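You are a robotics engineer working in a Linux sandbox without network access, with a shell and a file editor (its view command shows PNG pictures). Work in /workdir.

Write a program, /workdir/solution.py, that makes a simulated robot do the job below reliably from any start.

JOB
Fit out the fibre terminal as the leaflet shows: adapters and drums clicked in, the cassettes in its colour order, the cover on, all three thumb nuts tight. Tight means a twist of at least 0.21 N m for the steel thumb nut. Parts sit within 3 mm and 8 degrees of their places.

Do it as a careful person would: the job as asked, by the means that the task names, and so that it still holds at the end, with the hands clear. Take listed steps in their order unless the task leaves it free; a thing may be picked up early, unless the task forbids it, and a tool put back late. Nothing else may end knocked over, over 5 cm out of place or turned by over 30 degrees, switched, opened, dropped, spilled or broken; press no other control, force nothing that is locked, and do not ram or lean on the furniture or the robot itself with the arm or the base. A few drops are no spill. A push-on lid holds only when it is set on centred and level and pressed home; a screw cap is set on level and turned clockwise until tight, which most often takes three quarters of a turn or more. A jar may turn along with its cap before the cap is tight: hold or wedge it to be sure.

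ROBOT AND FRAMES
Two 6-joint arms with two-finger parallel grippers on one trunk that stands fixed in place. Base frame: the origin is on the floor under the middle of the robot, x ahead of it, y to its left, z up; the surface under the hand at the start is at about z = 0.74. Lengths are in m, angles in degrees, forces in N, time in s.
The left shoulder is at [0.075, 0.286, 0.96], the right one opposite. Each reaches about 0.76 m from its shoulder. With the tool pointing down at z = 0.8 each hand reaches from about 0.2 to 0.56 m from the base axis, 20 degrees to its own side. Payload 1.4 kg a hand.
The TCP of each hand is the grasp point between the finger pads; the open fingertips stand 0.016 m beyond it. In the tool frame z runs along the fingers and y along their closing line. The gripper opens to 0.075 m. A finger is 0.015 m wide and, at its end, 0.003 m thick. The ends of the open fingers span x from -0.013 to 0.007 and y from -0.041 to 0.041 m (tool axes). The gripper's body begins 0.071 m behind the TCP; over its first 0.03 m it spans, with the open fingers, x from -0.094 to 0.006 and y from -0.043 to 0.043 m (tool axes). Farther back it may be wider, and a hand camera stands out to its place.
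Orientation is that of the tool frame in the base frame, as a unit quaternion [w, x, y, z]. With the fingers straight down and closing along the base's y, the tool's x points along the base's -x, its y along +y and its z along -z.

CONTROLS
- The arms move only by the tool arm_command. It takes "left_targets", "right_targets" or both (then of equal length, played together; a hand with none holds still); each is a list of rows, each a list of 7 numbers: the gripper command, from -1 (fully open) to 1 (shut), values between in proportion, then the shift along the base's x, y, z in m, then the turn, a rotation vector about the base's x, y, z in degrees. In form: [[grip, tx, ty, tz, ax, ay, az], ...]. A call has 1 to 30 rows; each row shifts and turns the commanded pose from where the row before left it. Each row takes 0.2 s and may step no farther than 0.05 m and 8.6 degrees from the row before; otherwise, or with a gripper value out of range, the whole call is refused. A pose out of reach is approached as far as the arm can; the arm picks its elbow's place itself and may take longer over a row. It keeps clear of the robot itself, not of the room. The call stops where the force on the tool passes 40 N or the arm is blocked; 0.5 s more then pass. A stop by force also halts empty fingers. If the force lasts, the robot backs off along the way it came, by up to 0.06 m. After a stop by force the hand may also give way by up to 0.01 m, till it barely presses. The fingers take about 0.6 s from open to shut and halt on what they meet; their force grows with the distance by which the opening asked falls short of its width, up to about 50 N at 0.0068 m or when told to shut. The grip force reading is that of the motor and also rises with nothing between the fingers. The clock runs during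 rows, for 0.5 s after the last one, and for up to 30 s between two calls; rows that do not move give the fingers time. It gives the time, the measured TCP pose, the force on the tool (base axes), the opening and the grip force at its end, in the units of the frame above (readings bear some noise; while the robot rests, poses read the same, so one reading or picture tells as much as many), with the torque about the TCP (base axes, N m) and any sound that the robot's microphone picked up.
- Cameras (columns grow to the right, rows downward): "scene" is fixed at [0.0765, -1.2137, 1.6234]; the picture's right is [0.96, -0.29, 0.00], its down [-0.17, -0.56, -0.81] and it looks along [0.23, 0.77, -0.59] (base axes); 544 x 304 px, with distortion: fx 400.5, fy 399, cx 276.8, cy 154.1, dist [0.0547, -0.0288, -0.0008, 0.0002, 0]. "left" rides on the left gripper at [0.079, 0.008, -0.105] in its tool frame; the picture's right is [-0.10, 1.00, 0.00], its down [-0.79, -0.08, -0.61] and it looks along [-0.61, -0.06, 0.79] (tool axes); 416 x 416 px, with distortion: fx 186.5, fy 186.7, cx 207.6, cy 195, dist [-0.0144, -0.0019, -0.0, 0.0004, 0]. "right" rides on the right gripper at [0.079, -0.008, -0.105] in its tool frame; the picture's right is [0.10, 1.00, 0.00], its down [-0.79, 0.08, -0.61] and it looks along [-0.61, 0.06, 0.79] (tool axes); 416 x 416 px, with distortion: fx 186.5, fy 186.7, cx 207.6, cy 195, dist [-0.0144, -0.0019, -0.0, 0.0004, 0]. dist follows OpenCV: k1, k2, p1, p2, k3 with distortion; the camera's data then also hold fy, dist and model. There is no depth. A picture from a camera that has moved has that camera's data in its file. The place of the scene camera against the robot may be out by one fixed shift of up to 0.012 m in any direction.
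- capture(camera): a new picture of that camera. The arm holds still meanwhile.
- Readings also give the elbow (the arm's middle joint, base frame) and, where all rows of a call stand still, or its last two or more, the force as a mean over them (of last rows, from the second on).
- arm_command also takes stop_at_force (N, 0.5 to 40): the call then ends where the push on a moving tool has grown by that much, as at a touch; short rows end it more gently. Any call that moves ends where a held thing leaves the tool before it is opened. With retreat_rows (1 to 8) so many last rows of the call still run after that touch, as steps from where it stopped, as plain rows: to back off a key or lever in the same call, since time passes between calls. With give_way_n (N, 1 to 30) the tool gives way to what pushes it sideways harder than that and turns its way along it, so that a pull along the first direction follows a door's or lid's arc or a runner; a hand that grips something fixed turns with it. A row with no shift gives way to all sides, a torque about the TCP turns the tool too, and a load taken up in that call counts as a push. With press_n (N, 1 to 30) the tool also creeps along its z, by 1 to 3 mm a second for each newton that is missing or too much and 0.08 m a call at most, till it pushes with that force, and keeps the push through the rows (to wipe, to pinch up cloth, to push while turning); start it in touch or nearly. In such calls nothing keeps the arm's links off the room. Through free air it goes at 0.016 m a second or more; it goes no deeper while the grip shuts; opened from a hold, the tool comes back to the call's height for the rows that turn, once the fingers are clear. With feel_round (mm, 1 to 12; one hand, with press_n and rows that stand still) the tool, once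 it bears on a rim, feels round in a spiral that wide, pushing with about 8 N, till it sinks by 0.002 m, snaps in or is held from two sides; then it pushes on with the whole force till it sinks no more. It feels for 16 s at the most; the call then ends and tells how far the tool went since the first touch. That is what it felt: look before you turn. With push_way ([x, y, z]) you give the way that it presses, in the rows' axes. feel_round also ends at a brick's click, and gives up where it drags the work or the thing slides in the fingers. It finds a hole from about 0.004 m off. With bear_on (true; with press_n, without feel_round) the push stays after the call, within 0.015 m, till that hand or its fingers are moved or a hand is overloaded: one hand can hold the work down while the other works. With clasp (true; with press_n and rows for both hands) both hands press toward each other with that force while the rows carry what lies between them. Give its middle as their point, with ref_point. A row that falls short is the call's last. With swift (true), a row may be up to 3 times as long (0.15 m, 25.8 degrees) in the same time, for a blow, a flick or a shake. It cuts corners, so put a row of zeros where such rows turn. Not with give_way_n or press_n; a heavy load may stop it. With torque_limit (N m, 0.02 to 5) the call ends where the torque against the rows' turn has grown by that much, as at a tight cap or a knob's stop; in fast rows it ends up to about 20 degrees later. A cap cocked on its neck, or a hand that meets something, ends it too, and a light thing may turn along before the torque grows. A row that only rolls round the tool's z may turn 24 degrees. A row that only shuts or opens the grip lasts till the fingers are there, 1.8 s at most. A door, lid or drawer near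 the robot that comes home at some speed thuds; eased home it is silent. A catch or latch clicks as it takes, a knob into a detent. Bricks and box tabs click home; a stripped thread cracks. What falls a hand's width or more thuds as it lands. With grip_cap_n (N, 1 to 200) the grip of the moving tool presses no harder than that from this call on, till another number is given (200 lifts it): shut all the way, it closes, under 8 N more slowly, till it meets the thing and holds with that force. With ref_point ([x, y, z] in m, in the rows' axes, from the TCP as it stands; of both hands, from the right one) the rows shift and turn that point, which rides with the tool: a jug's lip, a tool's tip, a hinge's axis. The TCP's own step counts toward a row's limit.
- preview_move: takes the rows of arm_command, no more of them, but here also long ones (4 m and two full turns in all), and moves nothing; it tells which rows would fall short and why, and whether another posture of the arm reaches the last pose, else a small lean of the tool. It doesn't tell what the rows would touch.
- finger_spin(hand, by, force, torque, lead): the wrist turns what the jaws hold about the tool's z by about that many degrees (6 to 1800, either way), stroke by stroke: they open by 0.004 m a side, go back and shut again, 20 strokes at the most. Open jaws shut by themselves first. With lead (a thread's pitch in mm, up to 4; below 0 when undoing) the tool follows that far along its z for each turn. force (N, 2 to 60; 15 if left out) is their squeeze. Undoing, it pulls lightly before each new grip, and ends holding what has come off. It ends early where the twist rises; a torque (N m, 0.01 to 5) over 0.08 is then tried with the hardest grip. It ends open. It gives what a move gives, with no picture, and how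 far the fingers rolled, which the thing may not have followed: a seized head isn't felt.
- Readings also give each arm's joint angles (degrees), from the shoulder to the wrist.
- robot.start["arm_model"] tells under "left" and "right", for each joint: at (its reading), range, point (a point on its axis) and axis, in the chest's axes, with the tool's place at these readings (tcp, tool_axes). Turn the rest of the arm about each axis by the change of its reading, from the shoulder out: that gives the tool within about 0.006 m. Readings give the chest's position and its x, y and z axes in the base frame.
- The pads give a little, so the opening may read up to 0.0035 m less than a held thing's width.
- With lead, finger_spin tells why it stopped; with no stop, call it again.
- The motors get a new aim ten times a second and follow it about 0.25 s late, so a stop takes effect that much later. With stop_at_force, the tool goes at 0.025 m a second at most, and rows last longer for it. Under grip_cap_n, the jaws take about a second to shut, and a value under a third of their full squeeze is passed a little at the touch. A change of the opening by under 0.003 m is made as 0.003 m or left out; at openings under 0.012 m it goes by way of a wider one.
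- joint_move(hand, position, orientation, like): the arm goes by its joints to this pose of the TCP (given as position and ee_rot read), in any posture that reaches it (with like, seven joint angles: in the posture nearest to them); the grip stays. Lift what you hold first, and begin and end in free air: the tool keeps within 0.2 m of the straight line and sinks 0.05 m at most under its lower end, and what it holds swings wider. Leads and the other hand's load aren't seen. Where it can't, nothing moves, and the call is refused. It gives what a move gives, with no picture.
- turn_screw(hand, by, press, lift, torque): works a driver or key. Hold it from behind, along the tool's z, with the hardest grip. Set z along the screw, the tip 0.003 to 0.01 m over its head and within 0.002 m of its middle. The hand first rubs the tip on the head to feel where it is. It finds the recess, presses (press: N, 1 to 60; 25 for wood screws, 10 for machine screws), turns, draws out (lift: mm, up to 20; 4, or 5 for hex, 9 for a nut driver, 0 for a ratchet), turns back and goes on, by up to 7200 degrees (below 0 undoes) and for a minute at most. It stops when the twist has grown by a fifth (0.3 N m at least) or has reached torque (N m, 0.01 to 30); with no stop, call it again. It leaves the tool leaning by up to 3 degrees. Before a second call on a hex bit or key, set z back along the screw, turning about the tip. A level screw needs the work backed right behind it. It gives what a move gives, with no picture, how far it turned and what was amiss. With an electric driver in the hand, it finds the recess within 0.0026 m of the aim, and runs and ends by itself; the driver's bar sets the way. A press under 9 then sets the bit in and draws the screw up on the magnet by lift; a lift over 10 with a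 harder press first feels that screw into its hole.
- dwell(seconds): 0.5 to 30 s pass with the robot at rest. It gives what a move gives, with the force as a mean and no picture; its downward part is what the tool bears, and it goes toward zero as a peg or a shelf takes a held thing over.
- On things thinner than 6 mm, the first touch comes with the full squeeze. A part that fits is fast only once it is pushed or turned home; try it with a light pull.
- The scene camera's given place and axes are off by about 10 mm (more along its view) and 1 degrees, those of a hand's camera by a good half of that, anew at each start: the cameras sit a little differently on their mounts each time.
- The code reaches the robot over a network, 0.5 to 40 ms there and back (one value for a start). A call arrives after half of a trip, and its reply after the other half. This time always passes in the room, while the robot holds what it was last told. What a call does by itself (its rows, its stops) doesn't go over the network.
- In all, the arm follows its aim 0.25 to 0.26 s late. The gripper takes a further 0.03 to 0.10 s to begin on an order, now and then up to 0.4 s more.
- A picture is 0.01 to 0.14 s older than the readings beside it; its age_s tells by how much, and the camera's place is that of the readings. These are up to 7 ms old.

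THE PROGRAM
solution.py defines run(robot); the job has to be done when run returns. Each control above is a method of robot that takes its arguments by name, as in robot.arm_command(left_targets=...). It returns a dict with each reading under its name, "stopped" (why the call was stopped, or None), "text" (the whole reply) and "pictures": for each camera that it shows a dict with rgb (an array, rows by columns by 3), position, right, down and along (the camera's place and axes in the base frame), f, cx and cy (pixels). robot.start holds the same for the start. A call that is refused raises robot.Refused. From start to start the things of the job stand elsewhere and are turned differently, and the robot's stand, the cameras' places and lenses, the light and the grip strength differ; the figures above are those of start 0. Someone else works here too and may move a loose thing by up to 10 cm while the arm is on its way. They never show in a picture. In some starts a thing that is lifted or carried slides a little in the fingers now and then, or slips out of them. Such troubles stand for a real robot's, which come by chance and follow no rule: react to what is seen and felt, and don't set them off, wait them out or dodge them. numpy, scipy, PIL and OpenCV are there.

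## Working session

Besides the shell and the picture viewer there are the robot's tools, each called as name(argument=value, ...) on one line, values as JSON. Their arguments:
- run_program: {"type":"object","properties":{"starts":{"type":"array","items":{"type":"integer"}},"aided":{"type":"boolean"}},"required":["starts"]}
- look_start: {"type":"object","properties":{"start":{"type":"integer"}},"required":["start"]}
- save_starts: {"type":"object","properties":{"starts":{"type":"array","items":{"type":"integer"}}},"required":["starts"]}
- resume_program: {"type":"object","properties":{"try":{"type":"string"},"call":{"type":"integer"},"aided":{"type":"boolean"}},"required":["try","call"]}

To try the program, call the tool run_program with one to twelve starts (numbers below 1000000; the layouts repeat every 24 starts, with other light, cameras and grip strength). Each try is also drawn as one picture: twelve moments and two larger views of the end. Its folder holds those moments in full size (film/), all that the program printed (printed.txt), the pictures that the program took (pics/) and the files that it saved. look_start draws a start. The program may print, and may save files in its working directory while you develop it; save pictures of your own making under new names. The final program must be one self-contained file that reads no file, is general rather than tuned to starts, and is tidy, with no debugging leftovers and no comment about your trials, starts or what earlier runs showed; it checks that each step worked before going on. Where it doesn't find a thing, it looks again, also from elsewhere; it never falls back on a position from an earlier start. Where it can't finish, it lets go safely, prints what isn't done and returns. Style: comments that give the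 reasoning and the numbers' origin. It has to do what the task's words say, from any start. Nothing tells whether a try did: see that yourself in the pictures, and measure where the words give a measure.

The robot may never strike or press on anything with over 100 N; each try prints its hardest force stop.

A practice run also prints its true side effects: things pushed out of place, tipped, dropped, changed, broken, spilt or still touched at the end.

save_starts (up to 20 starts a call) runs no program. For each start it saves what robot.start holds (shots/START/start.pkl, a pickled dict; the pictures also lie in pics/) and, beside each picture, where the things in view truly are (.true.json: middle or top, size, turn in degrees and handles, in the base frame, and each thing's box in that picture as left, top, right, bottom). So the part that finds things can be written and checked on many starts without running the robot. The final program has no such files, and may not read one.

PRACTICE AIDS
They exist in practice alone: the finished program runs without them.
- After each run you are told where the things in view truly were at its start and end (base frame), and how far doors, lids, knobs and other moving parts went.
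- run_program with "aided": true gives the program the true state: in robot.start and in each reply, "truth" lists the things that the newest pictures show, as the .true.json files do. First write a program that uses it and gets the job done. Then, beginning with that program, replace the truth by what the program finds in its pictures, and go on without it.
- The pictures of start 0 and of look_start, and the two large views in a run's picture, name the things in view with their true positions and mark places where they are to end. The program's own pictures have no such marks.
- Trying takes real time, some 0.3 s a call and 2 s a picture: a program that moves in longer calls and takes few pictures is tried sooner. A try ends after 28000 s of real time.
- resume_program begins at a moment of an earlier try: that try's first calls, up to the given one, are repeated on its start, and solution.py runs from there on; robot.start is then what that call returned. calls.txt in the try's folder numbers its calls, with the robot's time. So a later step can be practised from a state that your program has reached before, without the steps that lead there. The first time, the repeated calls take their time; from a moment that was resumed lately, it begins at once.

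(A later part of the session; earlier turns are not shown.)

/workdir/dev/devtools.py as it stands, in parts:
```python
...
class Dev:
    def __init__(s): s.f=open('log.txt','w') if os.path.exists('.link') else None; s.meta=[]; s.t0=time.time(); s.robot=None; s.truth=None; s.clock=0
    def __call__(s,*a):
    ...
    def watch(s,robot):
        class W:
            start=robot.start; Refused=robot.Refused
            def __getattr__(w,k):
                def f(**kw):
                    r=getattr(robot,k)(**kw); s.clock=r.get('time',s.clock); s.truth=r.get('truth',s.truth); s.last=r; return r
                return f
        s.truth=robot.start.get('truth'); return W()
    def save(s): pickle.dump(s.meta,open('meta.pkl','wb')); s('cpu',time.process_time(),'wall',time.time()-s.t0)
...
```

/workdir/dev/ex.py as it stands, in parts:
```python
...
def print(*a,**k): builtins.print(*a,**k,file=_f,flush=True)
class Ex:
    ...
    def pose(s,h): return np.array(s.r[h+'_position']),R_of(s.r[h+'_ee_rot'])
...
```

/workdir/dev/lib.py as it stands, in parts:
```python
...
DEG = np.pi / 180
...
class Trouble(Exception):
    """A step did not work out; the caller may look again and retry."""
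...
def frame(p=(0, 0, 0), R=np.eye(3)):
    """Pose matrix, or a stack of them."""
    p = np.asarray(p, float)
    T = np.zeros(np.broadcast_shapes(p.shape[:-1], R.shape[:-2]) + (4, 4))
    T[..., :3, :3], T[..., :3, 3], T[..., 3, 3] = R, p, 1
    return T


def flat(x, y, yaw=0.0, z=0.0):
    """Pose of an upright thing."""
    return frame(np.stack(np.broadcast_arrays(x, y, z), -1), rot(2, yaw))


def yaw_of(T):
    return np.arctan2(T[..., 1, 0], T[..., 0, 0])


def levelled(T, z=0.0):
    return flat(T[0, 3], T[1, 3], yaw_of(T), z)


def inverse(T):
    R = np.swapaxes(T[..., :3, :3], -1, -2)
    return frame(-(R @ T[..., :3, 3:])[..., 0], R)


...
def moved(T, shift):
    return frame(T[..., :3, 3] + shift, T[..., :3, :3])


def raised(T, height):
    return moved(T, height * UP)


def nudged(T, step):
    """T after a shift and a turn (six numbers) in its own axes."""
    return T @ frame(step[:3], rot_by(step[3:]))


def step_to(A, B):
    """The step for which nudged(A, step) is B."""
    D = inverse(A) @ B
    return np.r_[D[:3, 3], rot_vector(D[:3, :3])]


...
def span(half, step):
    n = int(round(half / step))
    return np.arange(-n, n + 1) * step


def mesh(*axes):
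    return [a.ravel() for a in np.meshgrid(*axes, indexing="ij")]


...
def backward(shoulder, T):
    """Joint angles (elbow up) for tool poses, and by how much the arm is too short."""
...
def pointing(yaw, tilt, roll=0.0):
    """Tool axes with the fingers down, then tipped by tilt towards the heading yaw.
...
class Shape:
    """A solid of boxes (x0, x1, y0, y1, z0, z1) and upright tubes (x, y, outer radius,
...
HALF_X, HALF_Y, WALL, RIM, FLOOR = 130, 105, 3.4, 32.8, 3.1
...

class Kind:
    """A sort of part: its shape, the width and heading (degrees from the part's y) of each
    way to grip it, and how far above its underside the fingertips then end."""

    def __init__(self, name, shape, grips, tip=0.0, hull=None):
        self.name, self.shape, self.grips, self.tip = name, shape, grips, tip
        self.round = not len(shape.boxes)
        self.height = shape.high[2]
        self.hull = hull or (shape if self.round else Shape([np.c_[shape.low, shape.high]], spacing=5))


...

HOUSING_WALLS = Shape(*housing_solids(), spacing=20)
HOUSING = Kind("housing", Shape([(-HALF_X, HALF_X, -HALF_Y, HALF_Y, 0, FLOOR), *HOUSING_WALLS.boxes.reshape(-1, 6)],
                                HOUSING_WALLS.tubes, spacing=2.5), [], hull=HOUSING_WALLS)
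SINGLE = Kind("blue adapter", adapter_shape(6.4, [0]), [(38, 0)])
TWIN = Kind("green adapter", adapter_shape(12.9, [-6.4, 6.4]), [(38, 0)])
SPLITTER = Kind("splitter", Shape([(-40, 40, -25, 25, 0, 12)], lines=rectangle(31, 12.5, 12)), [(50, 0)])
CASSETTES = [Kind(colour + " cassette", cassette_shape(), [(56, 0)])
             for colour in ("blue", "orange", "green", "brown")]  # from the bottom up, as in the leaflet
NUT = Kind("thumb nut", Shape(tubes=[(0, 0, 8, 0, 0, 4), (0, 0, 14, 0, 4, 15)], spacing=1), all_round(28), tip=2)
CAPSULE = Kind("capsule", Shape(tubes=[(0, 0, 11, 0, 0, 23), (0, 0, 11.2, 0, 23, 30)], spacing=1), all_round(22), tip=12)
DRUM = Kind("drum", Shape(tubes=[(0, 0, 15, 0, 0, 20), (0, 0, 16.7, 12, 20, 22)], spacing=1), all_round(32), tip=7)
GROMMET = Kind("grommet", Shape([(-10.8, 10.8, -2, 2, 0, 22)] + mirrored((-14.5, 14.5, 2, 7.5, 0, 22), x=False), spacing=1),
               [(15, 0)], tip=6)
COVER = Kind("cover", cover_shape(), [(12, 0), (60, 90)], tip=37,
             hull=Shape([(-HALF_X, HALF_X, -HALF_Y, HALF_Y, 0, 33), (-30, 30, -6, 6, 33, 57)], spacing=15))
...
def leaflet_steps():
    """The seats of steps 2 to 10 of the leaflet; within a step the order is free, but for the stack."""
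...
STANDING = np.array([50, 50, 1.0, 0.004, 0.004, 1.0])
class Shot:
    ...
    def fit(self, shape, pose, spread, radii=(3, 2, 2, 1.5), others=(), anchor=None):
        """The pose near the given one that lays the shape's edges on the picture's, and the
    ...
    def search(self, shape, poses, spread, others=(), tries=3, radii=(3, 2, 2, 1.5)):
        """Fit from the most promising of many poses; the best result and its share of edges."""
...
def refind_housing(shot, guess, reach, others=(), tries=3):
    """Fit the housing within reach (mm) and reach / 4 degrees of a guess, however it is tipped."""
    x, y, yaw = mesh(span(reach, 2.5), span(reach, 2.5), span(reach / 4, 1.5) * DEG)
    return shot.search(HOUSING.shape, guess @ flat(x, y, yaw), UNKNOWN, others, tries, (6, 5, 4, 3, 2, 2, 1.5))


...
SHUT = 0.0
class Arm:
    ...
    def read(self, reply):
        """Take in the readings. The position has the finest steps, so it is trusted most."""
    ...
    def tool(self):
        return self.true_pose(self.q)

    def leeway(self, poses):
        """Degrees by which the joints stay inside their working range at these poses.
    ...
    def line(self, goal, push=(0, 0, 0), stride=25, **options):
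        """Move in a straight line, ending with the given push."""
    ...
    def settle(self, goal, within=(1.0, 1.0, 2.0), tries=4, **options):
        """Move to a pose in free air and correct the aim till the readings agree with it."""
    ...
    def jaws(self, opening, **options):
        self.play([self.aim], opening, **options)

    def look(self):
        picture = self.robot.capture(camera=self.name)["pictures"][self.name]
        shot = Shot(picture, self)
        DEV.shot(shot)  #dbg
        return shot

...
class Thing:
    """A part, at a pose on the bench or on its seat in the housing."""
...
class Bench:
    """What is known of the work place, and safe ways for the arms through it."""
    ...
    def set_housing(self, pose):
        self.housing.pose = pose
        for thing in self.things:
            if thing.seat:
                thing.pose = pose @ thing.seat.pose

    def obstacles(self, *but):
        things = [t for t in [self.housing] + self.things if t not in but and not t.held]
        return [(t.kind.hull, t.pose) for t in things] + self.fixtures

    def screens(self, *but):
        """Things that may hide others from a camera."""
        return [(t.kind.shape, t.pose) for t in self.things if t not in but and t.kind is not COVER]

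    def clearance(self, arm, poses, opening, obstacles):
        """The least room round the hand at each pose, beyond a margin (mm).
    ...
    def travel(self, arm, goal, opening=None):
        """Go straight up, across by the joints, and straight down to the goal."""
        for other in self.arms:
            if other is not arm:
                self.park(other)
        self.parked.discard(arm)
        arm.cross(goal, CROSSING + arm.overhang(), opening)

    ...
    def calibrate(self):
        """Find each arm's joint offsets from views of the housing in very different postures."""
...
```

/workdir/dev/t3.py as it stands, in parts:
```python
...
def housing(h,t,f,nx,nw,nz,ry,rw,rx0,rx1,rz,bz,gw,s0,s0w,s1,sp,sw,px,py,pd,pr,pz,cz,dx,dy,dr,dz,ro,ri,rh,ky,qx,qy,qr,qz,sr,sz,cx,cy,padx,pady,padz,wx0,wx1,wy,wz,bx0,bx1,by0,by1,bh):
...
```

```bash
cd /workdir && python - <<'E'
s=open('/workdir/src/c_parts.py').read()
a=s.index("class Kind:"); b=s.index("HOUSING_WALLS =")
s=s[:a]+'''TILTS = (-8, 0, 8, 16, 22, 28, 35, 42)  # degrees about the jaws' closing line; more would ground the camera
BOTH_WAYS, ACROSS, ALL_ROUND = (0, 180), (90, 270), range(0, 360, 15)


class Kind:
    """A sort of part. Each way to grip it has a width and the headings (degrees) that the
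    part's symmetry makes alike; tip is how far above its underside the fingers then end."""

    def __init__(self, name, shape, grips, tip=0.0, hull=None):
        self.name, self.shape, self.tip = name, shape, tip
        self.round = not len(shape.boxes)
        self.height = shape.high[2]
        self.hull = hull or (shape if self.round else Shape([np.c_[shape.low, shape.high]], spacing=5))
        self.holds = [Hold(width, headings, tilt, tip) for width, headings in grips for tilt in TILTS]


class Hold:
    """A way to hold a part: the tool's poses in the part's axes, one for each heading."""

    def __init__(self, width, headings, tilt, tip):
        self.width, self.tilt, self.headings = width, tilt, np.multiply(headings, DEG)
        R = pointing(0, tilt * DEG)
        # The middle of the pads' ends comes over the part's middle, their lowest corner to tip.
        position = -R @ [-2, 0, 11]
        position[2] = tip - min((R @ [x, 0, 16])[2] for x in (-6.5, 6.5))
        self.pose = frame(position, R)
        self.poses = flat(0, 0, self.headings) @ self.pose


'''+s[b:]
s=s.replace("[(38, 0)]","[(38, BOTH_WAYS)]").replace("[(50, 0)]","[(50, BOTH_WAYS)]").replace("[(56, 0)]","[(56, BOTH_WAYS)]").replace("[(15, 0)]","[(15, BOTH_WAYS)]").replace("[(12, 0), (60, 90)]","[(12, BOTH_WAYS), (60, ACROSS)]")
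import re
s=re.sub(r"all_round\((\d+)\)",r"[(\1, ALL_ROUND)]",s)
open('/workdir/src/c_parts.py','w').write(s)
E
./build
cat > dev/x1.py <<'E'
from lib import *
import pickle,traceback
NAMES={'single adapter':SINGLE,'twin adapter':TWIN,'splitter cartridge':SPLITTER,'desiccant capsule':CAPSULE,'cable grommet':GROMMET,'clear cover':COVER,'slack drum':DRUM,'steel thumb nut':NUT,**{k.name.replace(' ',' splice '):k for k in CASSETTES}}
def true_things(truth):
    truth=truth['things'] if isinstance(truth,dict) else truth
    return [Thing(NAMES[t['name']],flat(t['centre'][0]*1e3,t['centre'][1]*1e3,t['yaw']*DEG,t['foot_top_z'][0]*1e3-740)) for t in truth if t['name'] in NAMES and t['tilt']<3]
def six(s): return np.r_[s[:3],s[3:]/DEG]
def merits(b,arm,hold,pose,rise,obst,gap=14):
    P=pose@hold.poses; m=np.minimum(arm.leeway(P),arm.leeway(raised(P,rise)))/2; ok=m>0
    if ok.any(): m[ok]=np.minimum(m[ok],b.clearance(arm,P[ok],min(75,hold.width+gap),obst))
    roll=abs(backward(arm.shoulder,P)[0][:,5])/DEG
    return np.where(m>0,np.minimum(m,3)+1-roll/200,m)
def choose(b,thing,seat):
    best=(0,)
    for arm in b.arms:
        for hold in thing.kind.holds:
            if thing.kind is NUT and hold.tilt: continue
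            a=merits(b,arm,hold,thing.pose,20,b.obstacles(thing))
            if a.max()<=0: continue
            c=merits(b,arm,hold,b.housing.pose@seat.pose,seat.entry-seat.pose[2,3]+5,b.obstacles(thing),8)
            m=min(a.max(),c.max())*(1-abs(hold.tilt-10)/100)
            if m>best[0]: best=(m,arm,hold,hold.headings[a.argmax()],hold.headings[c.argmax()])
    return best
GRIP=np.array([3,.3,1.5,.5*DEG,4*DEG,.5*DEG])
def see_grip(arm,shot,tag):
    k=arm.thing.kind; exp=shot.tool@arm.grip
    x,z=mesh(span(4,1),span(3,1.5))
    P,share=shot.search(k.shape,exp@flat(x,0,0,z),GRIP,tries=2)
    DEV.fit(shot,k.name,P,share,tag); return P,share
def pick(b,arm,thing,hold,heading):
    k=thing.kind; op=min(75,hold.width+18)
    b.travel(arm,raised(thing.pose@flat(0,0,heading)@hold.pose,45),op); shot=arm.look()
    x,y,w=mesh(span(10,1.25),span(10,1.25),[0] if k.round else span(9,3)*DEG)
    P,share=shot.search(k.shape,thing.pose@flat(x,y,w),STANDING,b.screens(thing)); DEV.fit(shot,k.name,P,share,'pick')
    DEV('seen',k.name,six(step_to(thing.pose,P)),share)
    if share>.4: thing.pose=levelled(P,thing.pose[2,3]) if not k.round else moved(thing.pose,(P[:3,3]-thing.pose[:3,3])*[1,1,0])
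    part=thing.pose@flat(0,0,heading); G=part@hold.pose
    arm.settle(raised(G,k.height-k.tip+4),(1.5,1.5,2.5),3); arm.look()
    low=2 if thing.pose[2,3]>4 else 0
    arm.line(raised(G,-low),push=(0,0,-2.5 if k.tip==0 and not low else 0)); DEV('down',six(step_to(part,arm.tool@inverse(hold.pose))))
    arm.jaws(SHUT); DEV('shut',arm.opening,six(step_to(part,arm.tool@inverse(hold.pose))))
    arm.thing=thing; thing.held=True; arm.grip=inverse(arm.tool)@part; g0=inverse(hold.pose); e=step_to(g0,arm.grip); arm.grip=nudged(g0,e*[1,0,1,0,1,0])
    arm.line(raised(G,40)); shot=arm.look(); P,share=see_grip(arm,shot,'lift')
    DEV('grip',arm.opening,six(step_to(shot.tool@arm.grip,P)),share)
    if abs(arm.opening-hold.width)>6: raise Trouble('width')
    if share>.4: arm.grip=inverse(shot.tool)@P
def both(b,arm,seat,heading,tag,reach=5):
    shot=arm.look(); P,s1=see_grip(arm,shot,tag)
    H,s2=refind_housing(shot,b.housing.pose,reach,b.screens(arm.thing)+[(arm.thing.kind.shape,P)],tries=1); DEV.fit(shot,'housing',H,s2,tag)
    S=H@seat.pose@flat(0,0,heading)
    DEV(tag,'pic',six(step_to(S,P)),s1,s2,'slip',six(step_to(shot.tool@arm.grip,P)),'H',six(step_to(b.housing.pose,H)))
    return shot,P,H,s1,s2
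def rel(b,arm,seat,heading): return six(step_to(b.housing.pose@seat.pose@flat(0,0,heading),arm.tool@arm.grip))
def approach(b,arm,seat,heading):
    up=seat.entry-seat.pose[2,3]
    tgt=lambda: b.housing.pose@seat.pose@flat(0,0,heading)@inverse(arm.grip)
    b.travel(arm,raised(tgt(),up+25))
    for tag in ('high','low'):
        shot,P,H,s1,s2=both(b,arm,seat,heading,tag,10 if tag=='high' else 2.5)
        if s1>.4: arm.grip=inverse(shot.tool)@P
        if s2>.6: b.set_housing(H)
        arm.settle(raised(tgt(),up+5),(1,1,2),3)
    return tgt,up
def release(b,arm,hold):
    thing=arm.thing; arm.line(arm.tool); arm.jaws(min(75,hold.width+9)); thing.held=False; thing.pose=arm.tool@arm.grip; arm.thing=None
    arm.line(raised(arm.goal,45)); return thing
def peck_test(b,arm,seat,hold,heading,n,rng):
    tgt,up=approach(b,arm,seat,heading); inside=False
    for i in range(n+8):
        off=np.r_[rng.uniform(-2,2,2),0]*(i<n)
        arm.settle(moved(raised(tgt(),up+4),off),(1,1,2),1 if i<n else 3); r0=rel(b,arm,seat,heading)
        arm.line(moved(raised(tgt(),up-2),off),push=(0,0,-3)); r=rel(b,arm,seat,heading); DEV('peck',r0[:3],'->',r,arm.heard); arm.heard=''
        shot,P,H,s1,s2=both(b,arm,seat,heading,'peck',0)
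        if s2>.6: b.set_housing(H)
        if s1>.4: arm.grip=inverse(shot.tool)@P
        if i>=n and (r[2]<up-2 or np.abs(rel(b,arm,seat,heading)[:2]).max()<.6): break
    for f in (3,8,14,20,26,32):
        if f>seat.push+8: break
        arm.line(tgt(),push=(0,0,-f)); DEV('push',f,rel(b,arm,seat,heading),arm.force,[l for l in DEV.last['text'].splitlines() if not l.startswith(('left','right','chest','time'))])
    both(b,arm,seat,heading,'pushed',2.5)
    thing=release(b,arm,hold); shot=arm.look(); H,s2=refind_housing(shot,b.housing.pose,5,b.screens(),tries=1); DEV.fit(shot,'housing',H,s2,'after')
    S=H@seat.pose@flat(0,0,heading); z,=mesh(span(6,1.5)); P,s1=shot.search(thing.kind.shape,S@flat(0,0,0,z+4),[1,1,5,.1,.1,.05],[(HOUSING.shape,H)]); DEV.fit(shot,thing.kind.name,P,s1,'after')
    DEV('RESULT',thing.kind.name,six(step_to(S,P)),s1,s2); thing.seat=seat; b.set_housing(levelled(H) if s2>.6 else b.housing.pose)
def run(robot):
    robot=DEV.watch(robot); b=Bench(robot); rng=np.random.default_rng(1)
    try:
        b.things=true_things(robot.start['truth']); hs=[t for t in (robot.start['truth']['things'] if isinstance(robot.start['truth'],dict) else robot.start['truth']) if 'housing' in t['name']]
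        b.calibrate(); DEV('truth',[(t['centre'],t['yaw']) for t in hs],b.housing.pose[:2,3],yaw_of(b.housing.pose)/DEG)
        steps=leaflet_steps()
        for seat in steps[0][:3]+steps[1]+steps[2]+steps[3]+steps[7][:1]+steps[8][:2]:
            cands=[(choose(b,t,seat),t) for t in b.things if t.kind is seat.kind and not t.seat]
            if not cands or max(c[0][0] for c in cands)<=0: DEV('skip',seat.kind.name); continue
            if seat.kind is CASSETTES[1] and not any(t.seat for t in b.things if t.kind is CASSETTES[0]): seat.pose[2,3]=FLOOR
            (m,arm,hold,h0,h1),thing=max(cands,key=lambda c:c[0][0]); DEV('====',seat.kind.name,arm.name,hold.tilt,m,h0/DEG,h1/DEG)
            try: pick(b,arm,thing,hold,h0); peck_test(b,arm,seat,hold,h1,3,rng)
            except Trouble as e:
                DEV('TROUBLE',e); arm.jaws(min(75,hold.width+10)); arm.thing=None; b.things.remove(thing)
    except Exception: DEV(traceback.format_exc()); print('crash')
    DEV.save()
E
cat > solution.py <<'E'
import sys; sys.path.insert(0,'/workdir/dev')
from x1 import run
E
ls -a runs/009_start0
```

```text
.
..
calls.txt
film
film.png
log.pkl
pics
printed.txt
solution.py
```

```bash
cd /workdir && sed -i "s/if os.path.exists('.link') else None/if '\/runs\/' in os.getcwd() or os.path.exists('.link') else None/" dev/devtools.py && cd dev && python -c "
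import x1"
```

```text
(no output)
```

run_program(starts=[8,20], aided=true)

```text
start 8: the program ran to its end; ended at 417 s after 493 calls; force stops 1, the hardest at 40 N; side effects: none; picture: runs/010_start8/film.png
truly, at the start (base frame, m): terminal housing middle [0.505, 0.035, 0.777], turned -90.0 degrees; splitter cartridge middle [0.375, 0.363, 0.746], turned 65.0 degrees; blue splice cassette middle [0.402, 0.516, 0.744], turned 93.0 degrees; orange splice cassette middle [0.572, 0.304, 0.744], turned -36.0 degrees; green splice cassette middle [0.429, 0.24, 0.744], turned 108.0 degrees; brown splice cassette middle [0.643, 0.513, 0.744], turned -161.0 degrees; desiccant capsule middle [0.36, -0.451, 0.755], turned 73.0 degrees; cable grommet middle [0.643, -0.138, 0.751], turned -138.0 degrees; cable grommet middle [0.303, -0.072, 0.751], turned -80.0 degrees; cable grommet middle [0.341, -0.322, 0.751], turned -13.0 degrees; clear cover middle [0.526, -0.331, 0.768], turned 1.0 degrees; single adapter middle [0.345, 0.183, 0.753], turned -90.0 degrees; twin adapter middle [0.345, 0.279, 0.753], turned -90.0 degrees; twin adapter middle [0.345, 0.228, 0.753], turned -90.0 degrees; twin adapter middle [0.345, 0.142, 0.753], turned -90.0 degrees; twin adapter middle [0.352, 0.041, 0.745], turned -83.0 degrees
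truly, at the end (base frame, m): terminal housing middle [0.498, 0.039, 0.777], turned -90.0 degrees; splitter cartridge middle [0.545, -0.02, 0.76], turned -90.0 degrees; blue splice cassette middle [0.546, 0.094, 0.748], turned -90.0 degrees; orange splice cassette middle [0.524, 0.096, 0.769], turned -91.0 degrees; green splice cassette middle [0.429, 0.24, 0.744], turned 108.0 degrees; brown splice cassette middle [0.643, 0.513, 0.744], turned -161.0 degrees; desiccant capsule middle [0.493, 0.054, 0.763], turned 153.0 degrees; cable grommet middle [0.643, -0.138, 0.751], turned -138.0 degrees; cable grommet middle [0.363, 0.101, 0.756], turned 11.0 degrees; cable grommet middle [0.377, 0.032, 0.751], turned 87.0 degrees; clear cover middle [0.526, -0.331, 0.768], turned 1.0 degrees; single adapter middle [0.418, 0.128, 0.749], turned -128.0 degrees; twin adapter middle [0.345, 0.279, 0.753], turned -90.0 degrees; twin adapter middle [0.443, 0.046, 0.763], turned -89.0 degrees; twin adapter middle [0.443, 0.084, 0.763], turned -90.0 degrees; twin adapter middle [0.347, 0.042, 0.745], turned -89.0 degrees

start 20: the program ran to its end; ended at 281 s after 306 calls; force stops 0; side effects: none; picture: runs/010_start20/film.png
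truly, at the start (base frame, m): terminal housing middle [0.493, -0.041, 0.777], turned -100.0 degrees; splitter cartridge middle [0.388, 0.214, 0.746], turned -95.0 degrees; blue splice cassette middle [0.28, 0.341, 0.744], turned 97.0 degrees; orange splice cassette middle [0.43, 0.469, 0.744], turned 36.0 degrees; green splice cassette middle [0.501, 0.177, 0.744], turned 35.0 degrees; brown splice cassette middle [0.731, 0.32, 0.744], turned 86.0 degrees; desiccant capsule middle [0.286, -0.127, 0.755], turned 94.0 degrees; cable grommet middle [0.258, -0.314, 0.751], turned 58.0 degrees; cable grommet middle [0.314, -0.029, 0.751], turned 136.0 degrees; cable grommet middle [0.39, -0.222, 0.751], turned 120.0 degrees; clear cover middle [0.554, -0.394, 0.768], turned 94.0 degrees; single adapter middle [0.297, 0.139, 0.753], turned -93.0 degrees; twin adapter middle [0.29, 0.246, 0.753], turned -91.0 degrees; twin adapter middle [0.3, 0.192, 0.753], turned -89.0 degrees; twin adapter middle [0.295, 0.092, 0.753], turned -90.0 degrees; twin adapter middle [0.295, 0.026, 0.753], turned -92.0 degrees
truly, at the end (base frame, m): terminal housing middle [0.484, -0.04, 0.777], turned -99.0 degrees; splitter cartridge middle [0.388, 0.214, 0.746], turned -95.0 degrees; blue splice cassette middle [0.28, 0.341, 0.744], turned 97.0 degrees; orange splice cassette middle [0.43, 0.469, 0.744], turned 36.0 degrees; green splice cassette middle [0.501, 0.177, 0.744], turned 35.0 degrees; brown splice cassette middle [0.731, 0.32, 0.744], turned 86.0 degrees; desiccant capsule middle [0.451, -0.053, 0.759], turned 98.0 degrees; cable grommet middle [0.38, 0.046, 0.755], turned 29.0 degrees; cable grommet middle [0.358, -0.001, 0.751], turned 136.0 degrees; cable grommet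 middle [0.39, -0.222, 0.751], turned 120.0 degrees; clear cover middle [0.554, -0.394, 0.768], turned 94.0 degrees; single adapter middle [0.43, 0.074, 0.749], turned -2.0 degrees; twin adapter middle [0.29, 0.246, 0.753], turned -91.0 degrees; twin adapter middle [0.3, 0.192, 0.753], turned -89.0 degrees; twin adapter middle [0.437, 0.012, 0.764], turned -99.0 degrees; twin adapter middle [0.431, -0.025, 0.763], turned -99.0 degrees
```

```bash
cd /workdir; ls runs | tail -3; cut -c1-230 runs/010_start8/log.txt | head -90
```

```text
009_start24
010_start20
010_start8
[5s p0] fit_arms 1 [496.5  38.6] [-89.4   0.   -0.    0.9   2.2  -1.4   0.4  -0.    0.    0.    0.    0.    0.    0.    0.    0.    0.    0.    0. ] rms [0.  0.  0.  0.  0.1 0. ]
[10s p1] fit_arms 2 [495.1  39.3] [-88.6   0.    0.2   0.6   2.6  -1.6  -0.3   0.   -0.1   0.    0.    0.    0.    0.    0.    0.    0.    0.    0. ] rms [0.1 0.4 0.4 0.4 0.1 0.6]
[12s p2] fit_arms 3 [494.9  40. ] [-88.7   0.    0.    0.9   2.4  -1.7  -0.2   0.2   0.    0.1   0.    0.    0.    0.    0.    0.    0.    0.    0. ] rms [0.2 0.5 0.6 0.8 0.1 0.5]
[14s p3] fit_arms 4 [495.9  38.2] [-89.6   0.    0.2   0.6   2.3  -1.4   0.7   0.2   0.2   0.1   0.    0.    0.    0.    0.    0.    0.    0.    0. ] rms [0.4 0.6 0.6 0.6 0.3 0.6]
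[16s p4] fit_arms 5 [495.7  37.4] [-89.7   0.    0.4   0.3   2.5  -1.3   0.8   0.1   0.1   0.1   0.    0.    0.    0.    0.    0.    0.    0.    0. ] rms [0.4 0.8 0.7 0.7 0.4 0.5]
[21s p5] fit_arms 6 [494.8  37.3] [-90.1   0.    0.2   0.6   2.3  -1.2   0.9   0.1   0.2   0.3   0.    0.    0.    0.    0.    0.    0.    0.    0. ] rms [0.3 0.7 0.9 0.9 0.5 0.5]
[24s p6] fit_arms 7 [497.   36.6] [-89.7   0.    0.8  -0.3   2.8  -1.4   0.4   0.3   0.2   0.4   0.    0.    0.    0.    0.    0.    0.    0.    0. ] rms [2.4 3.2 3.6 2.1 2.  0.5]
[38s p8] fit_arms 9 [500.1  40.6] [-89.7   0.8   0.8  -0.3   2.5  -1.1   1.2   0.    0.3   0.3  -0.4   0.3   0.7   1.   -1.4   0.8  -0.    0.    0. ] rms [2.4 3.9 4.  2.4 1.9 0.4]
[42s p9] fit_arms 10 [498.5  37.8] [-90.    0.4   0.9  -0.4   2.5  -1.1   1.2   0.    0.3   0.3  -0.5   0.4   0.3   2.   -1.    1.1  -0.4  -0.7  -0.1] rms [2.3 3.7 3.8 2.2 1.8 0.4]
[44s p10] fit_arms 11 [498.  37.] [-90.1   0.3   0.9  -0.4   2.5  -1.1   1.2   0.    0.3   0.3  -0.5   0.5   0.2   2.2  -1.    1.2  -0.3  -0.8  -0.1] rms [2.2 3.6 3.6 2.1 1.7 0.4]
[46s p11] fit_arms 12 [498.2  37.2] [-90.    0.3   0.9  -0.4   2.5  -1.1   1.1   0.    0.3   0.3  -0.7   0.7  -0.2   2.3  -1.2   1.1  -0.3  -0.8  -0.1] rms [2.1 3.5 3.5 2.1 1.6 0.4]
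[50s p12] fit_arms 13 [498.6  37.8] [-89.9   0.4   0.9  -0.4   2.5  -1.1   1.1   0.    0.3   0.3  -0.6   0.8  -0.4   2.4  -1.3   1.2  -0.4  -0.8  -0.3] rms [2.1 3.4 3.4 2.  1.6 0.4]
[53s p13] fit_arms 14 [498.5  37.3] [-89.9   0.3   0.9  -0.4   2.5  -1.1   1.    0.    0.3   0.3  -0.6   0.8  -0.2   2.4  -1.3   1.2  -0.4  -0.8  -0.4] rms [2.  3.3 3.3 2.  1.6 0.4]
[56s p14] fit_arms 15 [498.4  37.2] [-89.9   0.3   0.9  -0.4   2.5  -1.1   1.    0.    0.3   0.3  -0.5   0.7  -0.2   2.4  -1.1   1.2  -0.5  -0.7  -0.3] rms [2.  3.2 3.2 1.9 1.6 0.5]
[58s p15] fit_arms 16 [498.4  37.2] [-89.9   0.3   0.9  -0.4   2.5  -1.1   1.    0.    0.3   0.3  -0.5   0.7  -0.2   2.4  -1.    1.2  -0.5  -0.7  -0.3] rms [1.9 3.  3.1 1.8 1.5 0.5]
[58s p15] truth [([0.505, 0.035, 0.777], -90.0)] [498.4  37.2] -89.86
[58s p15] ==== blue adapter left 8 3.6 0.0 0.0
[68s p16] seen blue adapter [-1.7 -8.7 -1.  -0.  -0.  -0.4] 0.99
[70s p17] down [ 0.5  0.  -0.9  0.3  0.   0.2]
[72s p17] shut 36.8 [ 0.2 -0.4 -1.9  0.3  0.   0. ]
[73s p18] grip 36.8 [ 0.9  0.2 -3.4 -0.1 -0.4  0.1] 0.93
[75s p19] high pic [ 3.3  4.1 37.5  0.6  1.3  0.3] 0.96 0.87 slip [ 1.5  0.  -1.4 -0.   1.4  0.1] H [ 0.9 -1.3 -1.3  0.  -0.5 -0.3]
[77s p20] low pic [ 1.  -1.  11.4  0.  -0.1 -0.1] 0.98 0.86 slip [-0.4  0.   0.3 -0.  -0.6 -0.1] H [-2.   0.8  0.1 -0.  -0.1  0.2]
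[79s p20] peck [-1.7 -1.4  9.3] -> [-2.6 -2.2  5.5 -0.4  0.1  0. ] 
[79s p21] peck pic [-4.  -1.9  7.8 -0.3  1.6 -0.2] 0.96 0.86 slip [-1.6  0.1  1.6 -0.   1.6 -0.1] H [-0.2 -0.2 -0.8 -0.1  0.   0.1]
[81s p21] peck [-3.2 -2.1  8.9] -> [-3.1 -2.5  7.8 -0.2  0.5  0.1] 
[81s p22] peck pic [-0.4 -2.3  5.3 -0.1 -0.6 -0. ] 0.91 0.85 slip [ 2.9 -0.  -2.6  0.  -1.1 -0.1] H [ 0.1 -0.2 -0.2 -0.1 -0.   0. ]
[82s p22] peck [-0.4 -2.  11. ] -> [ 0.2 -3.3  5.1 -0.6  0.1 -0.3] 
[82s p23] peck pic [-1.5 -2.5  5.6 -0.6  0.2 -0.1] 0.92 0.83 slip [-0.4  0.   0.5  0.   0.2 -0.1] H [ 1.6 -1.2 -0.1 -0.   0.1 -0.3]
[86s p23] peck [ 0.8  1.4 11.8] -> [ 0.8 -0.2  5.7 -0.5  0.3 -0.1] 
[86s p24] peck pic [ 1.4 -0.3  4.7 -0.5  0.1 -0.2] 0.77 0.84 slip [ 0.8 -0.1 -0.8  0.1 -0.2 -0.1] H [ 0.2  0.1  0.3  0.1 -0.   0.1]
[87s p24] peck [ 0.1  0.4 10. ] -> [ 1.2 -1.1  5.7 -0.6  0.1 -0.1] 
[87s p25] peck pic [ 0.5 -1.1  6.3 -0.6  0.3 -0.2] 0.89 0.86 slip [-0.8  0.1  0.8  0.   0.1 -0.1] H [-0.1  0.2  0.2  0.  -0.1  0. ]
[89s p25] peck [ 0.9 -0.5 11.7] -> [ 0.  -0.3  5.  -0.4  0.2 -0. ] 
[89s p26] peck pic [ 0.5 -0.9  5.5 -0.4  0.7 -0.2] 0.91 0.84 slip [-0.6 -0.   0.6  0.   0.6 -0. ] H [-1.2  0.7  0.   0.   0.   0.1]
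[91s p26] peck [ 0.7 -0.4 10.5] -> [ 1.5 -1.8  6.  -0.4  0.2 -0.2] 
[91s p27] peck pic [ 1.9 -1.7  5.2 -0.4  0.2 -0.2] 0.88 0.84 slip [ 0.6  0.  -0.6  0.  -0.  -0. ] H [ 0.2 -0.2  0.3  0.   0.  -0. ]
[94s p27] peck [ 1.2  1.4 12.8] -> [-0.9 -2.   5.2 -0.7  0.3  0.1] 
[94s p28] peck pic [ 1.3 -2.6  4.5 -0.6 -0.2  0. ] 0.85 0.83 slip [ 1.1 -0.  -0.9  0.  -0.5 -0. ] H [-1.3  0.7 -0.3 -0.   0.1  0.1]
[96s p28] peck [ 0.7 -0.5 10.8] -> [-1.  -0.9  5.6 -0.8  0.1  0. ] 
[96s p29] peck pic [-0.8 -0.7  4.7 -0.8 -0.5  0.1] 0.76 0.84 slip [ 0.8 -0.1 -0.8  0.  -0.6 -0. ] H [ 0.6 -0.5  0.1  0.  -0.  -0.1]
[100s p29] peck [-0.4  1.6 12.6] -> [-0.1 -1.   5.  -0.7  0.1 -0. ] 
[100s p30] peck pic [-5.2  0.   8.3 -0.7  1.7  0.1] 0.98 0.85 slip [-3.3  0.1  3.2 -0.   1.5 -0. ] H [ 2.  -1.1 -0.1 -0.  -0.  -0.1]
[102s p30] peck [ 0.1  0.6 12.4] -> [-0.7 -2.4  6.8 -0.8  0.3 -0. ] 
[102s p31] peck pic [-1.8 -2.7  8.1 -0.8  2.  -0.1] 0.97 0.82 slip [-1.5  0.1  1.3 -0.   1.7 -0.1] H [-0.4  0.4 -0.1 -0.  -0.  -0. ]
[103s p31] push 3 [-2.  -2.3  7.7 -0.5  1.4  0.2] [0.5 0.5 7.8] []
[104s p31] push 8 [-2.7 -2.4  6.8 -0.6  1.5  0.2] [ 1.4 -0.6  9.7] []
[104s p31] push 14 [-2.1 -3.4  5.6 -0.6  1.4  0.2] [ 0.9 -0.6 13.5] []
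[105s p31] push 20 [-1.7 -4.   4.2 -0.8  1.2  0.1] [-0.3  0.2 19.4] []
[106s p31] push 26 [-2.9 -5.   2.6 -1.   1.2  0.1] [-1.4 -1.  23.8] []
[107s p31] push 32 [-3.4 -7.6 -1.  -1.6  1.4  0.1] [ 0.9  0.4 28.6] []
[107s p32] pushed pic [ 1.4 -7.9 -2.4 -3.2  2.  -0.3] 0.92 0.41 slip [ 1.2 -0.  -1.   0.   0.7 -0. ] H [-4.1  1.2  1.9  1.6  0.1  0.4]
[110s p33] RESULT blue adapter [ 0.2  0.2 -2.6 -1.6  0.1  2.3] 0.38 0.88
[110s p33] ==== green adapter left 8 3.63 0.0 0.0
[112s p34] seen green adapter [-1.7 -7.9 -1.6 -0.   0.  -0. ] 0.98
[115s p35] down [ 0.1 -0.7 -2.3 -0.2 -0.4  0.1]
[116s p35] shut 37.2 [ 0.4 -0.6 -2.6 -0.  -0.4  0. ]
[117s p36] grip 37.2 [ 0.9  0.3 -2.4 -0.   2.5 -0.2] 0.87
[120s p37] high pic [ 5.3 -0.2 36.2  0.4 -0.  -0.2] 0.89 0.88 slip [ 0.9  0.  -0.9 -0.  -0.7 -0.1] H [-1.6  1.9 -1.4  0.1 -0.6  0.2]
[122s p38] low pic [-1.   0.3 11.8  0.1  1.1 -0.4] 0.9 0.86 slip [-1.1  0.   1.   0.   0.9 -0.2] H [-0.3 -0.5  0.4 -0.  -0.   0.1]
[126s p38] peck [-1.2  0.8 11.6] -> [-0.9 -0.9  6.4 -0.1  0.1  0. ] 
[126s p39] peck pic [-0.9 -0.3  7.4 -0.1 -0.2 -0.1] 0.87 0.84 slip [ 0.4  0.  -0.3 -0.  -0.2 -0.1] H [ 0.3 -0.7 -1.3 -0.1  0.1 -0. ]
[128s p39] peck [-0.8 -1.4 10.2] -> [-0.8  0.1  5.8 -0.8  0.  -0.2] 
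[128s p40] peck pic [-0.  -0.2  5.4 -0.8  0.1 -0.1] 0.82 0.83 slip [ 0.1 -0.  -0.1 -0.   0.1  0. ] H [-0.6  0.1  0.3 -0.1 -0.  -0.1]
[129s p40] peck [ 0.3 -0.4  8.1] -> [ 1.1 -0.5  5.9 -0.9  0.1 -0.2] 
[129s p41] peck pic [ 0.  -0.2  6.  -1.   0.  -0.1] 0.84 0.85 slip [ 0.1 -0.  -0.  -0.  -0.2 -0. ] H [ 1.2 -0.3  0.1  0.1 -0.1 -0.1]
[132s p41] peck [-0.   0.1 12.2] -> [-0.4 -0.3  6.8 -0.4 -0.2 -0.1] 
[132s p42] peck pic [-0.3 -0.3  6.8 -0.4 -0.3 -0.2] 0.86 0.85 slip [-0.1  0.  -0.  -0.  -0.1 -0.1] H [-0.2  0.  -0.1 -0.   0.1 -0. ]
[133s p42] push 3 [-0.6 -0.   1.8 -0.3 -0.4 -0.1] [ 2.  -0.9  2.8] []
[134s p42] push 8 [ 0.3 -1.4 -0.2 -0.4 -0.2 -0.2] [-3.8  1.6  6.4] []
[135s p42] push 14 [ 0.4 -1.6 -1.2 -0.6 -0.3 -0.2] [ 1.1 -1.  11.5] []
[136s p42] push 20 [-0.2 -2.1 -2.4 -0.9 -0.2 -0.2] [-1.6  0.5 15.6] []
[137s p42] push 26 [ 0.3 -4.8 -5.4 -1.   0.1 -0.4] [ 2.8 -3.2 21.8] ['heard: snap']
[137s p42] push 32 [-0.9 -4.8 -7.3 -1.2  0.1 -0.2] [ 1.4 -0.9 26.8] []
[137s p43] pushed pic [-0.3 -2.4 -8.4 -2.6 -1.3  0.6] 0.87 0.4 slip [-0.1 -0.1 -0.  -0.   0.   0. ] H [-0.1 -2.9  1.3  1.4  1.5 -0.8]
[140s p44] RESULT green adapter [ 0.6 -0.1 -1.   0.1  0.4  0.2] 0.95 0.87
[140s p44] ==== green adapter left 8 3.56 0.0 0.0
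[143s p45] seen green adapter [-4.1 -8.3 -1.7 -0.   0.   0.1] 0.97
[146s p46] down [ 1.5  0.6 -1.9  0.2 -0.4  0.1]
[148s p46] shut 37.2 [ 1.1  0.2 -2.5  0.1 -0.3  0.2]
[148s p47] grip 37.2 [ 1.   0.3 -2.9 -0.1  2.7 -0.2] 0.92
[151s p48] high pic [ 3.   2.9 38.1  0.4 -0.3  0.1] 0.9 0.9 slip [ 1.3 -0.  -1.2 -0.1 -0.9 -0. ] H [ 0.6  0.1 -1.6 -0.  -0.7 -0.1]
[154s p49] low pic [-1.2 -0.8 11.8  0.1  1.3 -0. ] 0.9 0.88 slip [-1.6  0.1  1.5 -0.   1.2 -0.2] H [-0.6  0.2  0.3 -0.  -0.2  0.1]
[158s p49] peck [ 2.4  0.1 13.5] -> [ 0.9 -1.9  2.7 -0.5  0.4 -0. ] heard: snap
[158s p50] peck pic [-0.5 -0.3  3.3 -0.4 -1.7 -0.2] 0.81 0.89 slip [-0.5 -0.   0.2  0.  -2.1 -0.2] H [ 0.9 -1.6 -0.5 -0.1  0.  -0. ]
[159s p50] peck [-1.7  1.5 10.9] -> [-1.2  0.6  5.2 -0.3 -0.3 -0.2] 
[159s p51] peck pic [-0.3  0.1  5.4 -0.4  2.4 -0.3] 0.82 0.88 slip [ 0.2 -0.   0.1 -0.   2.7 -0.1] H [-0.7  0.5 -0.1 -0.   0.   0. ]
[161s p51] peck [-1.4  0.7  8.2] -> [-1.6  0.2  3.5 -0.2  0.1 -0.1] 
[161s p52] peck pic [-0.5 -0.4  3.4 -0.3 -2.2 -0.4] 0.79 0.88 slip [-0.5 -0.   0.2  0.  -2.4 -0.2] H [-1.6  0.6  0.3  0.  -0.1  0.1]
[164s p52] peck [ 1.  -0.2 13.3] -> [ 0.2 -0.8  1.7 -0.1 -0.3 -0.2] 
```

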